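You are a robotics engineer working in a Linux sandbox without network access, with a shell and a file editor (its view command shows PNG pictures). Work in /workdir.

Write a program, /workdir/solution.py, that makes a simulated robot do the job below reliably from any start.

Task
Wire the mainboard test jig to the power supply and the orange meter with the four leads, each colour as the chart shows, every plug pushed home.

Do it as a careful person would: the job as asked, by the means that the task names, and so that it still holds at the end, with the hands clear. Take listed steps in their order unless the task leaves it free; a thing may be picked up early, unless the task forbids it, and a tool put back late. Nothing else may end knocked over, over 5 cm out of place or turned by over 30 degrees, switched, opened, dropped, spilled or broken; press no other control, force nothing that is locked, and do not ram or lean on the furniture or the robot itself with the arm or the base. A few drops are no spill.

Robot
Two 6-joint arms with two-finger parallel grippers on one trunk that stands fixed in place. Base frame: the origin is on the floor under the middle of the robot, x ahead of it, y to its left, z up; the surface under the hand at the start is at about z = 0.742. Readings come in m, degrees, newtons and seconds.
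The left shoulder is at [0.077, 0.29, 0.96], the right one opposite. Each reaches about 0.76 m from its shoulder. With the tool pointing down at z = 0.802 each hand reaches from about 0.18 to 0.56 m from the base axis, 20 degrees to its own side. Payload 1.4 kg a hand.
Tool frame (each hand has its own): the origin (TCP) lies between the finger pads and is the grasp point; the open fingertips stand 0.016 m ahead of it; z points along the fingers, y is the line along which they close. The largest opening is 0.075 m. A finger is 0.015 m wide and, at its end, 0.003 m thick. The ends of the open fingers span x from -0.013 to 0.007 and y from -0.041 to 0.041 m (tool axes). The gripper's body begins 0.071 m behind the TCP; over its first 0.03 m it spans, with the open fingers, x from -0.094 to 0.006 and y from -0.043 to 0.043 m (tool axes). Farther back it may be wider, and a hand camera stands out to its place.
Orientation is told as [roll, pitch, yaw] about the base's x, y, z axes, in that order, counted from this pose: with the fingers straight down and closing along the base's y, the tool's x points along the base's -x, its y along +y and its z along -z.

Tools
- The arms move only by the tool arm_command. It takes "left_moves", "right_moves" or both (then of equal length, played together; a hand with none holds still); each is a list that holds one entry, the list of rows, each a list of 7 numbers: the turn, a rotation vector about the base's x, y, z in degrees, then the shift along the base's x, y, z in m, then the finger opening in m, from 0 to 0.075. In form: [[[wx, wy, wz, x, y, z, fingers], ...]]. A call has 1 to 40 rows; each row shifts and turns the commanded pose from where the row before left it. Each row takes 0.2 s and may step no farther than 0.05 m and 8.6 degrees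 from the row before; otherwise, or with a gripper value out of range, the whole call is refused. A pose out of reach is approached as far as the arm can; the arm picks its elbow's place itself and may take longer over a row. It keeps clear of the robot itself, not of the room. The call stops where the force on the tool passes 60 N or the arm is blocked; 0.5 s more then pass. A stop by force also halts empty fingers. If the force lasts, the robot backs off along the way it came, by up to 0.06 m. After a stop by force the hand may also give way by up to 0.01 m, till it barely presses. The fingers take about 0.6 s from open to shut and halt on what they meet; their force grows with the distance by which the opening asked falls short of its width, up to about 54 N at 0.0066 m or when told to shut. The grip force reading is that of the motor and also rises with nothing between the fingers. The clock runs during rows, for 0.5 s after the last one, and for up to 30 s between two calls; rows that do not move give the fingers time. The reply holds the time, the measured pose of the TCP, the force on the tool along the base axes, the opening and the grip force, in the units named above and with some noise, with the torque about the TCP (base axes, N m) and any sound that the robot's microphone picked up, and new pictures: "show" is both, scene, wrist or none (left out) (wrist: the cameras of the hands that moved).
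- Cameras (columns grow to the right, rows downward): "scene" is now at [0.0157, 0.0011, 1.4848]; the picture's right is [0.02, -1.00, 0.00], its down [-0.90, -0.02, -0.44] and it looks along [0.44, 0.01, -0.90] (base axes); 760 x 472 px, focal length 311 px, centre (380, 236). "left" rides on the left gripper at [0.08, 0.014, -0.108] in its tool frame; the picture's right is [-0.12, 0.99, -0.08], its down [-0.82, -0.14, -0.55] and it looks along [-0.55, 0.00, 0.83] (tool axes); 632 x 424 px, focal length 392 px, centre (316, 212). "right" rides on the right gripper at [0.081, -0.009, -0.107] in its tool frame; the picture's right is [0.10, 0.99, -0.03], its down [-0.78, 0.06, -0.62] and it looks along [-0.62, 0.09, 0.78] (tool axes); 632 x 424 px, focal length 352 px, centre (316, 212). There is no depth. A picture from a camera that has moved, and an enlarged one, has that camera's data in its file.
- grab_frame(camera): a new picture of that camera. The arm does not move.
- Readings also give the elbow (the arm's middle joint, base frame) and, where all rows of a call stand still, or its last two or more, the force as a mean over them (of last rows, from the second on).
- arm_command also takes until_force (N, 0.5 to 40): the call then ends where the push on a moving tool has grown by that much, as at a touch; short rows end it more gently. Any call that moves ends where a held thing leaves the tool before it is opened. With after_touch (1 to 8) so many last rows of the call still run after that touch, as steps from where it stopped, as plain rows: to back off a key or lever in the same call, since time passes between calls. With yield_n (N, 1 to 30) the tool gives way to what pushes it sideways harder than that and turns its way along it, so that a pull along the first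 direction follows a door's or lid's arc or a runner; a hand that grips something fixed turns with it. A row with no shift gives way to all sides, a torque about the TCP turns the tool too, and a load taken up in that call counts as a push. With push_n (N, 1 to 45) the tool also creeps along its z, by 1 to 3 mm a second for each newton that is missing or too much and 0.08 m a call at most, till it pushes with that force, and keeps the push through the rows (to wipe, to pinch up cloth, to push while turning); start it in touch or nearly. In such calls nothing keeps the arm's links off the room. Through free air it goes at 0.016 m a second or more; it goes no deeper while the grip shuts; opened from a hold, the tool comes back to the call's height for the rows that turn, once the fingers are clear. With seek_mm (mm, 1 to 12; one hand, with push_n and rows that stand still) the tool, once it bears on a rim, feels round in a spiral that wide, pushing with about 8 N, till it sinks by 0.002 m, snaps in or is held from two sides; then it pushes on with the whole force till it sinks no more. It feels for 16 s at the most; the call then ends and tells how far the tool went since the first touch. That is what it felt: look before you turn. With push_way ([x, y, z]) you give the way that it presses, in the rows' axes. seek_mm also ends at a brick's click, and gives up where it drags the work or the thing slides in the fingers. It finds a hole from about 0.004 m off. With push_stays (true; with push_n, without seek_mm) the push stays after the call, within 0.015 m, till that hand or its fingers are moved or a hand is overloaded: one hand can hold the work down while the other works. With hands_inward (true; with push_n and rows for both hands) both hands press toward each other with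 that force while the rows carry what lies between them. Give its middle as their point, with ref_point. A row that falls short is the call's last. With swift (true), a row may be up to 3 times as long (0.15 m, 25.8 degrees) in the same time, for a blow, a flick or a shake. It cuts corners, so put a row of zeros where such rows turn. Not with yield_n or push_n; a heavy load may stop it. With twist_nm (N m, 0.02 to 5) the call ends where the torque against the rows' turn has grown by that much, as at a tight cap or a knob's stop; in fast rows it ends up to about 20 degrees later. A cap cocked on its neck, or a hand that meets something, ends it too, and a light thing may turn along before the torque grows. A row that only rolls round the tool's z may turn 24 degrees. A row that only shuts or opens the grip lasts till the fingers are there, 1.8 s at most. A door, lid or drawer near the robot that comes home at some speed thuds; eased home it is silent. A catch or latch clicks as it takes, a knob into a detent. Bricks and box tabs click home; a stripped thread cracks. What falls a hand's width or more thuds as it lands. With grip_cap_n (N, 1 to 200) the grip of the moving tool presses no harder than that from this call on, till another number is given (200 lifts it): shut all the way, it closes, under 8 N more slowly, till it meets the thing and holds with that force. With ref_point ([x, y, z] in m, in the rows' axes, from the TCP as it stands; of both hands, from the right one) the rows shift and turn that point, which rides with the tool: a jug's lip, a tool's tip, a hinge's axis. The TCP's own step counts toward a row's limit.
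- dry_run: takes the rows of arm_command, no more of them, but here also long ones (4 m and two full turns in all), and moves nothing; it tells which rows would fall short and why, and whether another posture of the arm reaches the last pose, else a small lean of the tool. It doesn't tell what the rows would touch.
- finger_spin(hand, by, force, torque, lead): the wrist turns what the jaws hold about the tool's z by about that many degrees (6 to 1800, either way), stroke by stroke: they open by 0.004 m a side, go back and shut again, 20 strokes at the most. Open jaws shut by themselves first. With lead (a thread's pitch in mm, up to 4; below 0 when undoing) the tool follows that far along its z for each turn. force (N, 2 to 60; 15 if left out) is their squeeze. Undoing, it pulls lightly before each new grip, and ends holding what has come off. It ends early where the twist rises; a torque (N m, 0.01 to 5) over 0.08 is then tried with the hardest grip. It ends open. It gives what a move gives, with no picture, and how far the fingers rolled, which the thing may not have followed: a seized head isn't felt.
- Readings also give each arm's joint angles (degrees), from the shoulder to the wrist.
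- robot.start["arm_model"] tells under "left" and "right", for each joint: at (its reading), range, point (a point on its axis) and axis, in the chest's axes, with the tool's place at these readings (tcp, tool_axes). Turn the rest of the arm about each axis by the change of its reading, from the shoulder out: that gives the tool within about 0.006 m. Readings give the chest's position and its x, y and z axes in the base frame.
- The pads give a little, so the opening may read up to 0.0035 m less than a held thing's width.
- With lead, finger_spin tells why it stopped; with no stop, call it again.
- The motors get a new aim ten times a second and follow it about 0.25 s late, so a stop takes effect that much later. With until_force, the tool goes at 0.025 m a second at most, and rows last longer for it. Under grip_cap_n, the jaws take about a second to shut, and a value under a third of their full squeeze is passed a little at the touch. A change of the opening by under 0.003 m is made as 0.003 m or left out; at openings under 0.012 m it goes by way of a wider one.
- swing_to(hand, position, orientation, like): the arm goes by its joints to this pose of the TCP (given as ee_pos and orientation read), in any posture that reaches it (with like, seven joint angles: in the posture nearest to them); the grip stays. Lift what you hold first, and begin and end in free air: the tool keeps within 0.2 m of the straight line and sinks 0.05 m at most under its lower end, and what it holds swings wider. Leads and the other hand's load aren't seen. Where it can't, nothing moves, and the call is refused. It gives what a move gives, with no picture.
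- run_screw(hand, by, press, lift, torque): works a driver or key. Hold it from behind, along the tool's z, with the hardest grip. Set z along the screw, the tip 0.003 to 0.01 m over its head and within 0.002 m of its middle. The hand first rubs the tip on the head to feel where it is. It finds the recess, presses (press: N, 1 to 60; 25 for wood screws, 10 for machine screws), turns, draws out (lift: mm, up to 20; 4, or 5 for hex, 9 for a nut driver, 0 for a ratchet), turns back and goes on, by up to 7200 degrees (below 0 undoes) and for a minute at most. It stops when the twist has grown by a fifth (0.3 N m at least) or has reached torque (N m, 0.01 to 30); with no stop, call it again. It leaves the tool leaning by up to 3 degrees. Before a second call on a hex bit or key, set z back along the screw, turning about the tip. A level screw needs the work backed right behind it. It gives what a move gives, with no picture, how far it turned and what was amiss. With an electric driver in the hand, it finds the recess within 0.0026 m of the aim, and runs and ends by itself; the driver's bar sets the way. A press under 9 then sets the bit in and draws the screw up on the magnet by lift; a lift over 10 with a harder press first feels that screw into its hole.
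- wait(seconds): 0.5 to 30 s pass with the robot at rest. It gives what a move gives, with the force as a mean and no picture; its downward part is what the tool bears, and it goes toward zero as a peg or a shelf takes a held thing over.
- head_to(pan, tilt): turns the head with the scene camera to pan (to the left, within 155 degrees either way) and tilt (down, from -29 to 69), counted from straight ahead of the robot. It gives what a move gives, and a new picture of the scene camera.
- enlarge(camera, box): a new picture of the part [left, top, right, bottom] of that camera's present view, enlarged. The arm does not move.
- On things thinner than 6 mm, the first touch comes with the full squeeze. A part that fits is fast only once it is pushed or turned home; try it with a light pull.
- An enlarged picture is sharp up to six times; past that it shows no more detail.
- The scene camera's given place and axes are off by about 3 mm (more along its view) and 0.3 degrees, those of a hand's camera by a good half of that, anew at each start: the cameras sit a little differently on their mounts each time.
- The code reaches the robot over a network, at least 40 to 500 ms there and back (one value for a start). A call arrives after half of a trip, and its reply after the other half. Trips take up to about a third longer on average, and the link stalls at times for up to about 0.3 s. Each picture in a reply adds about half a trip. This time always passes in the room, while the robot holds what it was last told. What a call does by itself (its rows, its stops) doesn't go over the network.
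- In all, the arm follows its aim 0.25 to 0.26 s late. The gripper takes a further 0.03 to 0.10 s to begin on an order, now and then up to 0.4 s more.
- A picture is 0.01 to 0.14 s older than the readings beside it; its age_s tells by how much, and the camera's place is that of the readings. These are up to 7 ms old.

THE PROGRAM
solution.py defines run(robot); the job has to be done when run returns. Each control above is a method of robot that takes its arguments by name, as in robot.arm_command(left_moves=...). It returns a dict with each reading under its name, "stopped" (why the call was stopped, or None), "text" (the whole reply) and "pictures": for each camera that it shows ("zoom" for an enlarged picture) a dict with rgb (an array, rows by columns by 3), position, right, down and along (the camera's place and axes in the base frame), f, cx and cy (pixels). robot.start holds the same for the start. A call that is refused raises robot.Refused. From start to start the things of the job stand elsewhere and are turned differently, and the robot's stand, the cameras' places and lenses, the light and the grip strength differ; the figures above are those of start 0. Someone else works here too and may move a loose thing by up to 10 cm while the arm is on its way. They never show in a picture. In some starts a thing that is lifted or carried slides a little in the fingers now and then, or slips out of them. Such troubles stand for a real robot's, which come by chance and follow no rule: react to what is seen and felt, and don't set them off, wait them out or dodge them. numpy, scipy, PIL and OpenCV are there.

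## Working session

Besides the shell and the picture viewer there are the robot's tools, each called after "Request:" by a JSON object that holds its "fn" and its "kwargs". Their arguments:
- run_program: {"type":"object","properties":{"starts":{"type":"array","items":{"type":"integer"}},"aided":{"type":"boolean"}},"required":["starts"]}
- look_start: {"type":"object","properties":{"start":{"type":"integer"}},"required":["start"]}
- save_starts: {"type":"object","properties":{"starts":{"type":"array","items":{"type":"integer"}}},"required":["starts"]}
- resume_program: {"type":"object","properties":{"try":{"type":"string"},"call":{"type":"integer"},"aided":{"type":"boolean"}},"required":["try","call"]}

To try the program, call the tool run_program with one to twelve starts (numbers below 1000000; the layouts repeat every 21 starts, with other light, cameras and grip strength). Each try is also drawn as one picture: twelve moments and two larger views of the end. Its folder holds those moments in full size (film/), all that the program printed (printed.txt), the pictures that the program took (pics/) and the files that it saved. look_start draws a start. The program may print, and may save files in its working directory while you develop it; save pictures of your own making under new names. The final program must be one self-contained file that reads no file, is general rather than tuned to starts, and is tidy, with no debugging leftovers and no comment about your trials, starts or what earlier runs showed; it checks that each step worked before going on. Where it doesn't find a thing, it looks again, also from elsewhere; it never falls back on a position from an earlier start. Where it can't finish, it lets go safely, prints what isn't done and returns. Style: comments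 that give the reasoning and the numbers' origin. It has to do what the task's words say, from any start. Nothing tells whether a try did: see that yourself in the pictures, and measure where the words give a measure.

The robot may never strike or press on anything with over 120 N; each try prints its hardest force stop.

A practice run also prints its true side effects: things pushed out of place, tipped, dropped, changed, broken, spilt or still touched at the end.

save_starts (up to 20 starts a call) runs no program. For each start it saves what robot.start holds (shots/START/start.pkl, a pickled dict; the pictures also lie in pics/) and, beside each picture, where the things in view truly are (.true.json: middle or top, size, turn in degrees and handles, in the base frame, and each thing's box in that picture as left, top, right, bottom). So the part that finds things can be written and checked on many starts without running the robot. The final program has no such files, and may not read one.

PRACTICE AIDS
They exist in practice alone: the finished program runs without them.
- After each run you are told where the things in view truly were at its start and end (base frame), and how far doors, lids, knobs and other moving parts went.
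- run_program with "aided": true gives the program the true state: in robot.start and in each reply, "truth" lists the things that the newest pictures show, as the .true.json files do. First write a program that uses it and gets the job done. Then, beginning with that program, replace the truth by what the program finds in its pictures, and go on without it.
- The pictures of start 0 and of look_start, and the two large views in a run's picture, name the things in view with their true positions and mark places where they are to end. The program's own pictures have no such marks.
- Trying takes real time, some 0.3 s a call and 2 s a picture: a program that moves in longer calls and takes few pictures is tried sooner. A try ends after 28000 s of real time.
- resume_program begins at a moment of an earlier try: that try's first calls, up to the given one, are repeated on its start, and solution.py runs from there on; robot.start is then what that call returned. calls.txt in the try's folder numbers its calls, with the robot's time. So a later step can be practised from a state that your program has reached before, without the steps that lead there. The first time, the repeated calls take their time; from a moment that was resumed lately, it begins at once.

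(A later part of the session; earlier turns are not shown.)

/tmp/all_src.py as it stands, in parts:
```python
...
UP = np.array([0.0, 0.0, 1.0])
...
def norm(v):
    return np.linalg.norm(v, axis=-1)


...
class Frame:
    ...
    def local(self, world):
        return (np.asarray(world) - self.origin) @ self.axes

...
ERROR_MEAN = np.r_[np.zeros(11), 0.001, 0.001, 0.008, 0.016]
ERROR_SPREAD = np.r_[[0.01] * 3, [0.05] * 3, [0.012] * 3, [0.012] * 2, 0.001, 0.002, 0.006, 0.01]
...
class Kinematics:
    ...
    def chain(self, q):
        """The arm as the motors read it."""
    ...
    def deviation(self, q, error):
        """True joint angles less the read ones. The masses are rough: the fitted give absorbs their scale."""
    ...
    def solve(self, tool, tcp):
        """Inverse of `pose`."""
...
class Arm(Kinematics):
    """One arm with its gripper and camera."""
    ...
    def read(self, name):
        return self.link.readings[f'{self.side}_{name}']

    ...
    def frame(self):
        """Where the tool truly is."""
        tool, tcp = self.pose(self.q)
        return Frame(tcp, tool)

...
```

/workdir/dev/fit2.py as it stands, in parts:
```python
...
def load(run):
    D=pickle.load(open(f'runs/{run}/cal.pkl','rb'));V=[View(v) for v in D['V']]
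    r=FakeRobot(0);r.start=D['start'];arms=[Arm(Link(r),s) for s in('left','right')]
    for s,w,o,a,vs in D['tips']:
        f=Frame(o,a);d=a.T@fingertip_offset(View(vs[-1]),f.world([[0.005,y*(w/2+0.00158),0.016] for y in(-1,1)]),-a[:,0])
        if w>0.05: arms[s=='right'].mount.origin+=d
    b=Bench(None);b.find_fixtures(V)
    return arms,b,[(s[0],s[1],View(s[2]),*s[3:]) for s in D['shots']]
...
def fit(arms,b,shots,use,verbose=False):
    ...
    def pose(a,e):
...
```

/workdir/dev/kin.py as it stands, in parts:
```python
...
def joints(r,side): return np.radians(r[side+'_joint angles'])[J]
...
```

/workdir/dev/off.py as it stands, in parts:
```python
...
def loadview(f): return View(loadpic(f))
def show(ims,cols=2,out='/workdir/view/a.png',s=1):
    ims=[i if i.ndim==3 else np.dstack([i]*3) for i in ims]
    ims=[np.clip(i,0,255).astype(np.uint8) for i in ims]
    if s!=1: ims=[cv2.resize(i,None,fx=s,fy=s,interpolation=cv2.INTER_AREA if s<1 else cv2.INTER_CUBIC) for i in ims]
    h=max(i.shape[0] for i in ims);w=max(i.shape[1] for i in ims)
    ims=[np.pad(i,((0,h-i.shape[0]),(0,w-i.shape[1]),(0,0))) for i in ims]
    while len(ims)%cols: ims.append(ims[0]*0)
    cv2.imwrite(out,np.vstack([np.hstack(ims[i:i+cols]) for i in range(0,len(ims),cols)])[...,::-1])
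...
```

Request:
{"fn": "run_program", "kwargs": {"starts": [0,8,4], "aided": true}}

```text
start 0: the program ran to its end; ended at 294 s after 122 calls; force stops 0; side effects: none; picture: runs/022_start0/film.png
truly, at the start (base frame, m): red patch lead middle [0.354, 0.104, 0.746]; red banana plug middle [0.37, 0.329, 0.748], turned -29.0 degrees; red banana plug middle [0.407, -0.123, 0.748], turned 12.0 degrees; yellow patch lead middle [0.354, -0.127, 0.746]; yellow banana plug middle [0.399, 0.093, 0.748], turned -15.0 degrees; yellow banana plug middle [0.399, -0.341, 0.748], turned -5.0 degrees; black patch lead middle [0.28, 0.0, 0.746]; black banana plug middle [0.246, 0.223, 0.748], turned 17.0 degrees; black banana plug middle [0.23, -0.222, 0.748], turned -9.0 degrees; blue patch lead middle [0.266, -0.128, 0.745]; blue banana plug middle [0.234, 0.092, 0.748], turned 33.0 degrees; blue banana plug middle [0.318, -0.337, 0.748], turned 33.0 degrees; small power supply middle [0.447, 0.247, 0.806], turned -87.0 degrees; orange meter middle [0.504, -0.289, 0.76], turned -86.0 degrees
truly, at the end (base frame, m): red patch lead middle [0.354, 0.104, 0.746]; red banana plug middle [0.37, 0.329, 0.748], turned -29.0 degrees; red banana plug middle [0.407, -0.123, 0.748], turned 12.0 degrees; yellow patch lead middle [0.354, -0.127, 0.746]; yellow banana plug middle [0.399, 0.093, 0.748], turned -15.0 degrees; yellow banana plug middle [0.399, -0.341, 0.748], turned -5.0 degrees; black patch lead middle [0.28, 0.0, 0.746]; black banana plug middle [0.246, 0.223, 0.748], turned 17.0 degrees; black banana plug middle [0.23, -0.222, 0.748], turned -9.0 degrees; blue patch lead middle [0.266, -0.128, 0.745]; blue banana plug middle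 [0.234, 0.092, 0.748], turned 33.0 degrees; blue banana plug middle [0.318, -0.337, 0.748], turned 33.0 degrees

start 8: the program ran to its end; ended at 278 s after 121 calls; force stops 0; side effects: none; picture: runs/022_start8/film.png
truly, at the start (base frame, m): red patch lead middle [0.308, 0.119, 0.753]; red banana plug middle [0.265, 0.306, 0.755], turned -46.0 degrees; red banana plug middle [0.402, -0.08, 0.755], turned 49.0 degrees; yellow patch lead middle [0.401, 0.033, 0.753]; yellow banana plug middle [0.266, 0.217, 0.755], turned 22.0 degrees; yellow banana plug middle [0.486, -0.171, 0.755], turned 7.0 degrees; black patch lead middle [0.318, 0.127, 0.753]; black banana plug middle [0.198, 0.296, 0.755], turned -6.0 degrees; black banana plug middle [0.517, 0.025, 0.755], turned 83.0 degrees; blue patch lead middle [0.355, -0.119, 0.751]; blue banana plug middle [0.237, 0.08, 0.755], turned 36.0 degrees; blue banana plug middle [0.515, -0.247, 0.755], turned 91.0 degrees; small power supply middle [0.314, 0.451, 0.812], turned -43.0 degrees
truly, at the end (base frame, m): red patch lead middle [0.308, 0.119, 0.753]; red banana plug middle [0.265, 0.306, 0.755], turned -46.0 degrees; red banana plug middle [0.402, -0.08, 0.755], turned 49.0 degrees; yellow patch lead middle [0.401, 0.033, 0.753]; yellow banana plug middle [0.266, 0.217, 0.755], turned 22.0 degrees; yellow banana plug middle [0.486, -0.171, 0.755], turned 7.0 degrees; black patch lead middle [0.318, 0.127, 0.753]; black banana plug middle [0.198, 0.296, 0.755], turned -6.0 degrees; black banana plug middle [0.517, 0.025, 0.755], turned 83.0 degrees; blue patch lead middle [0.355, -0.119, 0.751]; blue banana plug middle [0.237, 0.08, 0.755], turned 36.0 degrees; blue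 banana plug middle [0.515, -0.247, 0.755], turned 91.0 degrees

start 4: the program ran to its end; ended at 289 s after 122 calls; force stops 0; side effects: none; picture: runs/022_start4/film.png
truly, at the start (base frame, m): red patch lead middle [0.397, -0.114, 0.75]; red banana plug middle [0.441, 0.111, 0.752], turned 0.0 degrees; red banana plug middle [0.341, -0.32, 0.752], turned 34.0 degrees; yellow patch lead middle [0.369, -0.176, 0.749]; yellow banana plug middle [0.417, 0.039, 0.752], turned -15.0 degrees; yellow banana plug middle [0.349, -0.394, 0.752], turned 29.0 degrees; black patch lead middle [0.36, 0.049, 0.749]; black banana plug middle [0.398, 0.277, 0.752], turned -2.0 degrees; black banana plug middle [0.275, -0.168, 0.752], turned -17.0 degrees; blue patch lead middle [0.318, -0.205, 0.749]; blue banana plug middle [0.383, 0.022, 0.752], turned -16.0 degrees; blue banana plug middle [0.289, -0.435, 0.752], turned 6.0 degrees; small power supply middle [0.564, 0.124, 0.808], turned -73.0 degrees; orange meter middle [0.474, -0.433, 0.764], turned -100.0 degrees
truly, at the end (base frame, m): red patch lead middle [0.397, -0.114, 0.75]; red banana plug middle [0.441, 0.111, 0.752], turned 0.0 degrees; red banana plug middle [0.341, -0.32, 0.752], turned 34.0 degrees; yellow patch lead middle [0.369, -0.176, 0.749]; yellow banana plug middle [0.417, 0.039, 0.752], turned -15.0 degrees; yellow banana plug middle [0.349, -0.394, 0.752], turned 29.0 degrees; black patch lead middle [0.36, 0.049, 0.749]; black banana plug middle [0.398, 0.277, 0.752], turned -2.0 degrees; black banana plug middle [0.275, -0.168, 0.752], turned -17.0 degrees; blue patch lead middle [0.318, -0.205, 0.749]; blue banana plug middle [0.383, 0.022, 0.752], turned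 -16.0 degrees; blue banana plug middle [0.289, -0.435, 0.752], turned 6.0 degrees; door lever middle [0.208, 0.562, 1.027], turned to -0.0 degrees (shut 0.0, open 40.0)
truly, parts that move: door lever turns from 0 (shut) to 40 (open) degrees: -0 at the start, -0 to -0 on the way, -0 at the end
```

```bash
cd /workdir && cat > /tmp/t.py <<'EOF'
__name__='x'
exec(open('/workdir/dev/fit2.py').read())
for run in sys.argv[1:]:
    A=load(run);print(run)
    for use in [[],['camt'],['dir'],['back'],['camt','dir','back'],['camt','dir','back','gain'],['camt','dir','back','len']]: fit(*A,use)
    fit(*A,['camt','dir','back','camr','com','sag6','f'],True)
EOF
(python3 /tmp/t.py 022_start0 > /tmp/o1 &  python3 /tmp/t.py 022_start8 022_start4 > /tmp/o2; wait); cat /tmp/o1 /tmp/o2 | sed 's/, / /g'
```

```text
022_start0
[] med 1.73 p90 4.13 prior 92 h 0.7538 [[] []]
['camt'] med 1.33 p90 3.07 prior 65 h 0.7449 [[0.7 -0.2 -1.8] [0.7 -0.1 -0.8]]
['dir'] med 1.24 p90 3.14 prior 75 h 0.7555 [[-0.3 0.0 0.0 0.0 -0.6 -0.3] [-0.2 -0.0 0.0 -0.0 0.0 0.2]]
['back'] med 1.57 p90 4.12 prior 95 h 0.7529 [[0.0 0.6 0.6 -0.0 -0.2 0.8] [0.0 -0.8 0.4 0.1 0.5 0.5]]
['camt' 'dir' 'back'] med 0.97 p90 2.76 prior 68 h 0.7482 [[0.5 -0.1 -0.9 -0.2 0.0 0.0 0.1 -0.6 -0.1 0.0 0.2 0.5 -0.0 -0.6 0.4] [0.5 -0.1 -0.7 -0.1 -0.0 -0.0 -0.1 -0.0 0.5 0.0 0.6 -0.1 0.1 0.4 0.2]]
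['camt' 'dir' 'back' 'gain'] med 0.93 p90 2.66 prior 82 h 0.7472 [[0.6 -0.1 -0.4 -0.1 0.0 0.0 0.1 -0.6 -0.1 0.0 1.4 -0.3 0.0 -0.7 -0.6 -0.6 0.3 0.3 0.8 0.3 -0.1] [0.5 -0.2 -0.8 -0.1 -0.0 -0.0 -0.1 -0.0 0.6 0.0 0.0 0.3 0.1 0.4 0.2 0.2 -0.1 -0.2 -0.4 0.0 -0.0]]
['camt' 'dir' 'back' 'len'] med 0.96 p90 2.79 prior 67 h 0.7475 [[0.5 -0.1 -0.3 -0.2 0.0 0.0 0.1 -0.6 -0.1 0.0 0.2 0.3 0.1 -0.6 0.3 -0.7 0.2 -0.5] [0.5 -0.2 -0.7 -0.1 -0.1 -0.1 -0.1 -0.0 0.6 0.0 -0.1 0.3 0.1 0.4 0.2 -0.1 0.4 0.8]]
['camt' 'dir' 'back' 'camr' 'com' 'sag6' 'f'] med 0.92 p90 2.41 prior 92 h 0.7478 [[ 0.5 -0.3  0.6 -1.1 -0.  -1.1 -1.4 -0.2 -0.1 -0.4 -2.7  0.6 -0.2 -0.1 -3.6  0.3 -0.1 -1.2 -0.2  0.   0.   0.  -0.5 -0.2  0.  -0.3  0.6 -0.8  0.9 -0.7 -0.  -0.8 -0.1 -2.1 -2.8  0.4  0.1]
 [ 0.4  0.7 -0.2 -0.5  0.5 -0.9 -0.6  0.2  0.5  0.  -1.  -0.9 -0.1 -0.9 -1.5  0.5 -0.1 -0.8 -0.1 -0.  -0.  -0.1 -0.   0.5  0.   0.7 -0.2  0.1  0.3 -0.6  0.3  0.1 -0.1 -0.6  1.7 -0.3  0.1]] [-0.0078  0.0056  0.0056  0.0089  0.0016  0.014 ]
022_start8
[] med 1.57 p90 3.21 prior 81 h 0.7512 [[] []]
['camt'] med 1.14 p90 2.76 prior 46 h 0.7448 [[0.8 -0.0 -0.4] [0.5 0.0 -1.1]]
['dir'] med 1.16 p90 2.49 prior 82 h 0.7542 [[-0.3 -0.1 0.0 0.0 -0.2 0.1] [-0.1 -0.0 0.1 0.2 -0.4 0.1]]
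['back'] med 1.44 p90 3.20 prior 70 h 0.7516 [[0.0 -0.5 0.7 0.3 -0.1 0.3] [0.0 -2.3 1.1 0.3 0.7 0.0]]
['camt' 'dir' 'back'] med 0.90 p90 1.78 prior 52 h 0.7477 [[0.6 -0.0 -0.4 -0.2 -0.1 0.0 0.0 -0.2 -0.2 0.0 0.0 0.2 0.2 0.1 -0.0] [0.4 0.0 -0.6 -0.1 -0.0 0.1 0.2 -0.3 -0.1 0.0 -0.7 -0.2 0.2 0.6 0.0]]
['camt' 'dir' 'back' 'gain'] med 0.75 p90 1.52 prior 71 h 0.7484 [[0.6 -0.0 -0.5 -0.2 -0.1 0.0 0.0 -0.2 -0.1 0.0 -0.2 0.5 0.2 0.1 0.0 0.1 -0.1 0.0 0.2 0.2 0.0] [0.3 0.1 -0.8 -0.1 0.0 0.2 0.2 -0.1 0.0 0.0 0.8 0.8 0.1 0.4 0.0 -0.1 -0.8 -0.6 0.4 -0.3 -0.0]]
['camt' 'dir' 'back' 'len'] med 0.88 p90 1.74 prior 54 h 0.7494 [[0.6 -0.0 -0.4 -0.2 -0.1 0.0 0.0 -0.2 -0.2 0.0 0.1 0.1 0.2 0.1 -0.0 -0.1 -0.1 -0.2] [0.2 0.0 -0.9 -0.1 -0.0 0.1 0.1 -0.2 -0.2 0.0 0.7 -0.5 0.2 0.5 -0.0 -0.4 -1.1 -0.0]]
['camt' 'dir' 'back' 'camr' 'com' 'sag6' 'f'] med 0.78 p90 1.70 prior 77 h 0.7480 [[ 0.2  0.1  0.1  0.2  0.2  0.3  0.3  0.1 -0.2  0.7 -1.1 -0.5 -0.2 -0.5 -1.1  0.6  0.1 -0.5 -0.2 -0.1  0.   0.  -0.2 -0.2  0.   0.1  0.1  0.2  0.2 -0.1  0.4  0.   0.  -0.2  2.6 -0.1  0.1]
 [ 0.2 -0.4 -0.7  1.   0.4 -0.1  0.7  0.1 -0.8  0.3 -1.1  0.5  0.2 -0.7 -1.8  0.2  0.1 -0.7 -0.1  0.   0.2  0.3 -0.2 -0.1  0.  -0.4 -0.7  0.2  0.5  0.   0.2  0.6 -0.   1.4  3.4 -0.  -0.1]] [-0.008   0.0061  0.0051  0.0081  0.0017  0.013 ]
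022_start4
[] med 1.36 p90 3.37 prior 87 h 0.7547 [[] []]
['camt'] med 1.14 p90 2.91 prior 58 h 0.7455 [[0.7 -0.2 -0.9] [0.6 -0.1 -1.0]]
['dir'] med 1.14 p90 2.39 prior 78 h 0.7563 [[-0.2 -0.1 -0.0 -0.1 -0.1 0.1] [-0.1 -0.1 0.1 0.3 -0.1 -0.2]]
['back'] med 1.29 p90 3.39 prior 85 h 0.7542 [[0.0 1.0 1.1 0.1 0.1 0.8] [0.0 -1.0 0.2 0.3 0.6 0.4]]
['camt' 'dir' 'back'] med 0.85 p90 1.94 prior 48 h 0.7489 [[0.5 -0.2 -0.5 -0.2 -0.1 -0.0 -0.0 -0.1 0.1 0.0 0.4 -0.1 0.1 0.4 0.3] [0.5 -0.1 -0.7 -0.1 -0.1 0.0 0.0 -0.1 0.1 0.0 0.3 -0.6 0.2 0.1 0.2]]
['camt' 'dir' 'back' 'gain'] med 0.79 p90 1.79 prior 53 h 0.7484 [[0.6 -0.1 -0.9 -0.3 -0.0 -0.1 -0.2 -0.1 0.1 0.0 -0.1 0.4 0.0 0.5 -0.3 0.3 0.1 0.1 0.5 0.8 -0.1] [0.6 -0.1 -0.8 -0.1 -0.1 -0.1 -0.1 -0.2 0.0 0.0 1.0 -0.9 0.1 0.2 0.7 0.1 0.4 0.1 0.1 0.4 0.1]]
['camt' 'dir' 'back' 'len'] med 0.82 p90 1.90 prior 58 h 0.7507 [[0.4 -0.2 -0.5 -0.2 -0.1 0.0 -0.0 -0.1 0.1 0.0 1.4 -0.9 0.1 0.5 0.4 0.8 -0.2 -1.3] [0.4 -0.1 -1.0 -0.1 -0.1 0.0 0.1 -0.1 -0.0 0.0 0.4 -0.3 0.2 0.0 0.2 0.2 -0.8 0.3]]
['camt' 'dir' 'back' 'camr' 'com' 'sag6' 'f'] med 0.80 p90 2.06 prior 73 h 0.7493 [[-1.6  0.3 -0.5  0.4 -1.2  0.9 -0.2 -0.6  0.1 -0.2 -0.9 -0.2 -0.2 -0.8 -0.6  0.3 -0.1 -0.2 -0.2 -0.   0.  -0.1 -0.   0.1  0.   0.3 -0.5 -0.  -0.1 -0.4  0.6 -0.1  0.1 -1.7  4.6  0.2 -0.1]
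 [-0.1  0.5 -0.6  0.1 -0.1 -1.  -0.5 -0.1 -0.1 -0.1 -1.4 -0.1 -0.3 -0.3 -0.6  0.4 -0.  -0.8 -0.1 -0.1  0.   0.  -0.1  0.1  0.   0.5 -0.6  0.2  0.2  0.4  0.6  0.5 -0.1 -0.3 -0.4  0.1  0. ]] [-0.0097  0.0053  0.0056  0.0073 -0.0026  0.0173]
```

```bash
cd /workdir && cat > dev/fit3.py <<'EOF'
__name__='x'
exec(open('/workdir/dev/fit2.py').read())
import scipy.sparse as sp
def free(run):
    arms,b,shots=load(run);Q=np.array([s[1] for s in shots]);N=len(shots);K=np.array([s[0] for s in shots])
    idx=np.concatenate([np.full(len(s[3]),i) for i,s in enumerate(shots)]);px=np.vstack([s[3] for s in shots]);pl=np.vstack([s[4] for s in shots]);su=np.concatenate([s[5] for s in shots]).astype(int)
    F=np.array([s[2].focal for s in shots])[idx];C=shots[0][2].centre
    g=np.r_[ERROR_SPREAD,[.003]*3];spread=np.r_[g,g,0.012,0.01,0.01,0.02,0.02,0.1,np.tile([.004,.004,.004,.01,.01,.01],N)]
    def f(x,out=False):
        x=x*spread;E=x[:36].reshape(2,18);stretch,*own,sw,up=x[36:42];dq=x[42:].reshape(N,6)
        R=np.zeros((N,3,3));T=np.zeros((N,3));dev=np.zeros((N,6))
        for k,a in enumerate(arms):
            e=ERROR_MEAN+E[k,:15];s=K==k;dev[s]=a.deviation(Q[s],e)+dq[s]
            r,t=a.pose(Q[s]+dq[s],e);R[s]=r@a.mount.axes;T[s]=t+r@(a.mount.origin+E[k,15:])
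        P=pl+(pl-b.eye)*(stretch+np.r_[0,own][su]+(su==3)*(b.chart.frame.local(pl)[:,:2]@[sw,up]-.2*up))[:,None]
        l=np.einsum('ni,nij->nj',P-T[idx],R[idx]);m=C+F[:,None]*l[:,:2]/l[:,2:]-px
        return (m,dev,dq) if out else m
    x=np.zeros(len(spread))
    for it in range(14):
        m=f(x);tol=max(1,50*.5**it);w=np.repeat(1/(1+(norm(m)/tol)**2),2)*2
        cols=[((f(x+1e-4*np.eye(len(x))[i])-m)/1e-4).ravel() for i in range(42)];J=np.zeros((m.size,len(x)));J[:,:42]=np.transpose(cols)
        for j in range(6):
            d=np.zeros(len(x));d[42+j::6]=1e-4;J[np.arange(m.size),42+j+6*np.repeat(idx,2)]=((f(x+d)-m)/1e-4).ravel()
        H=J.T@(w[:,None]*J)+np.eye(len(x));x-=np.linalg.solve(H,J.T@(w*m.ravel())+x)
    m,dev,dq=f(x,True);X=x*spread;sd=np.sqrt(np.diag(np.linalg.inv(H)))*spread
    print(run,'med',np.median(norm(m)).round(2),'h',(b.height+X[36]*(b.height-b.eye[2])).round(4),X[36:42]*1e3,sd[36:42]*1e3,'\n',x[:36].reshape(2,18).round(1),np.degrees(dq.std(0)))
    good=np.bincount(idx,minlength=N)>50
    return arms,Q,K,dev,dq,good
import matplotlib;matplotlib.use('Agg');import matplotlib.pyplot as plt
fig,ax=plt.subplots(6,6,figsize=(17,12))
for r,run in enumerate(sys.argv[1:]):
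    arms,Q,K,dev,dq,good=free(run);prev=np.vstack([Arm.PARK,Q[:-1]])
    for k,a in enumerate(arms):
        s=(K==k)&good;joints,axes,tool,tcp=a.chain(Q)
        masses=[(1.2,joints[:,1:3].mean(-2)),(1.0,joints[:,2:4].mean(-2)),(0.45,joints[:,3:5].mean(-2)),(1.1,tcp+tool@[-0.035,0,-0.105])]
        for j in range(6):
            tau=(sum(9.8*m*np.cross(UP,c-joints[:,j]) for m,c in masses[min(j,4)-1:])*axes[:,j]).sum(-1) if j else Q[:,0]
            ax[2*r+k,j].scatter(tau[s],np.degrees(dev[s,j]),c=np.where((Q-prev)[s,j]>0,'r','b'),s=14)
plt.tight_layout();plt.savefig('view/a.png',dpi=90)
EOF
python3 dev/fit3.py 022_start0 022_start8 022_start4
```

```text
Traceback (most recent call last):
  File "/workdir/dev/fit3.py", line 29, in <module>
    import matplotlib;matplotlib.use('Agg');import matplotlib.pyplot as plt
    ^^^^^^^^^^^^^^^^^
ModuleNotFoundError: No module named 'matplotlib'
```

View /workdir/view/a.png

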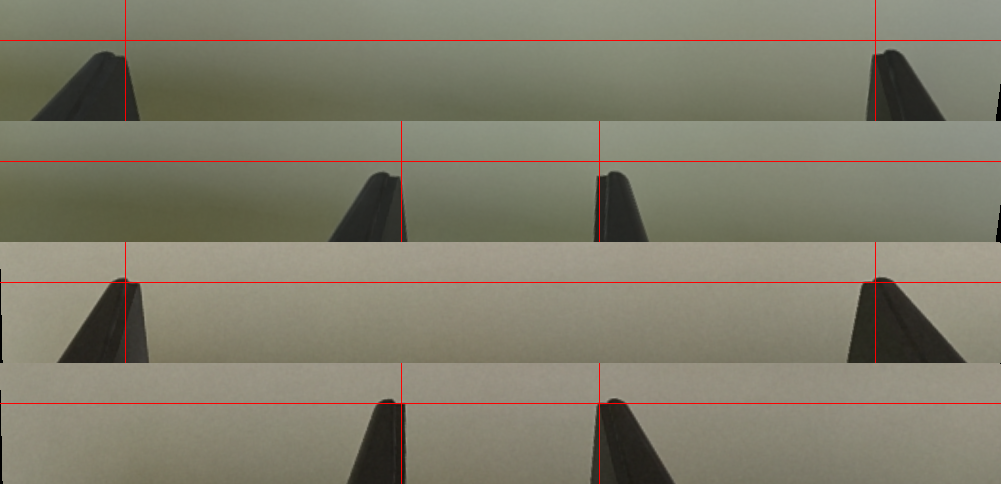

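```bash
cd /workdir && cat >> dev/off.py <<'EOF'
def scat(x,y,c=None,w=270,h=170,yr=None,line=False):
    im=np.full((h,w,3),255,np.uint8);x=np.asarray(x);y=np.asarray(y);y0,y1=(y.min(),y.max()) if yr is None else (np.median(y)-yr,np.median(y)+yr)
    P=np.c_[10+(w-20)*(x-x.min())/(np.ptp(x)+1e-9),h-14-(h-28)*(y-y0)/(y1-y0+1e-9)].astype(int)
    for i,p in enumerate(P): cv2.circle(im,tuple(p),3,(220,0,0) if c is None or c[i] else (0,0,220),-1)
    if line: cv2.polylines(im,[P.astype(np.int32)],False,(0,0,0))
    cv2.putText(im,'x %.2f..%.2f y %.2f..%.2f'%(x.min(),x.max(),y0,y1),(3,11),0,0.38,(0,0,0));im[-1]=0;im[:,-1]=0;return im
EOF
python3 - <<'EOF'
s=open('dev/fit3.py').read()
s=s.replace("import matplotlib;matplotlib.use('Agg');import matplotlib.pyplot as plt\nfig,ax=plt.subplots(6,6,figsize=(17,12))","ims=[]")
s=s.replace("ax[2*r+k,j].scatter(tau[s],np.degrees(dev[s,j]),c=np.where((Q-prev)[s,j]>0,'r','b'),s=14)","ims.append(scat(tau[s],np.degrees(dev[s,j]),(Q-prev)[s,j]>0))")
s=s.replace("plt.tight_layout();plt.savefig('view/a.png',dpi=90)","show(ims,6)")
open('dev/fit3.py','w').write(s)
EOF
python3 dev/fit3.py 022_start0 022_start8 022_start4
```

```text
022_start0 med 0.26 h 0.7471 [-6.7887  5.4699  5.561   8.8374 -0.1521 12.3644] [1.4571 0.1956 0.0662 0.1235 0.3858 0.4206] 
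 [[ 0.3 -0.3  0.8 -1.6  0.1 -1.2 -1.4  0.1  0.5  0.7 -1.5 -0.2  0.4 -0.4 -0.5  0.5  0.  -0.3]
 [ 0.4  0.   0.  -0.4  0.5 -0.8 -0.5  0.3  0.3  0.  -0.9 -0.3 -0.3 -0.2 -0.2  0.5  0.  -0.9]] [0.2629 0.132  0.0764 0.1978 0.1515 0.0853]
022_start8 med 0.26 h 0.7475 [-7.2746  6.1661  5.3406  7.9535  1.6959 10.7996] [1.364  0.1645 0.0829 0.1542 0.45   0.5242] 
 [[ 0.3 -0.1  0.6  0.2  0.2  0.3  0.4  0.1 -0.2  0.3 -1.  -0.3 -0.3 -0.1 -0.1  0.6  0.2 -0.6]
 [ 0.2 -0.  -0.3  0.8  0.4 -0.1  0.6  0.1 -0.4 -0.1 -0.8  0.1 -0.9 -0.1 -0.   0.4 -0.1 -0.3]] [0.109  0.0792 0.0729 0.1717 0.0983 0.0954]
022_start4 med 0.3 h 0.7487 [-8.9078  5.214   5.7574  7.4598 -2.099  16.2601] [1.5867 0.2183 0.0717 0.1394 0.4152 0.4511] 
 [[-1.6  0.2 -0.5  0.4 -1.1  0.9 -0.2 -0.6  0.2  0.6 -0.4 -0.2 -1.  -0.3 -0.6  0.4  0.2 -0.4]
 [-0.2  0.3 -0.7  0.3 -0.1 -1.  -0.4 -0.1 -0.2 -0.1 -1.2  0.1 -0.9 -0.2 -0.2  0.3  0.1 -0.8]] [0.1109 0.0591 0.0575 0.1558 0.1465 0.1017]
```

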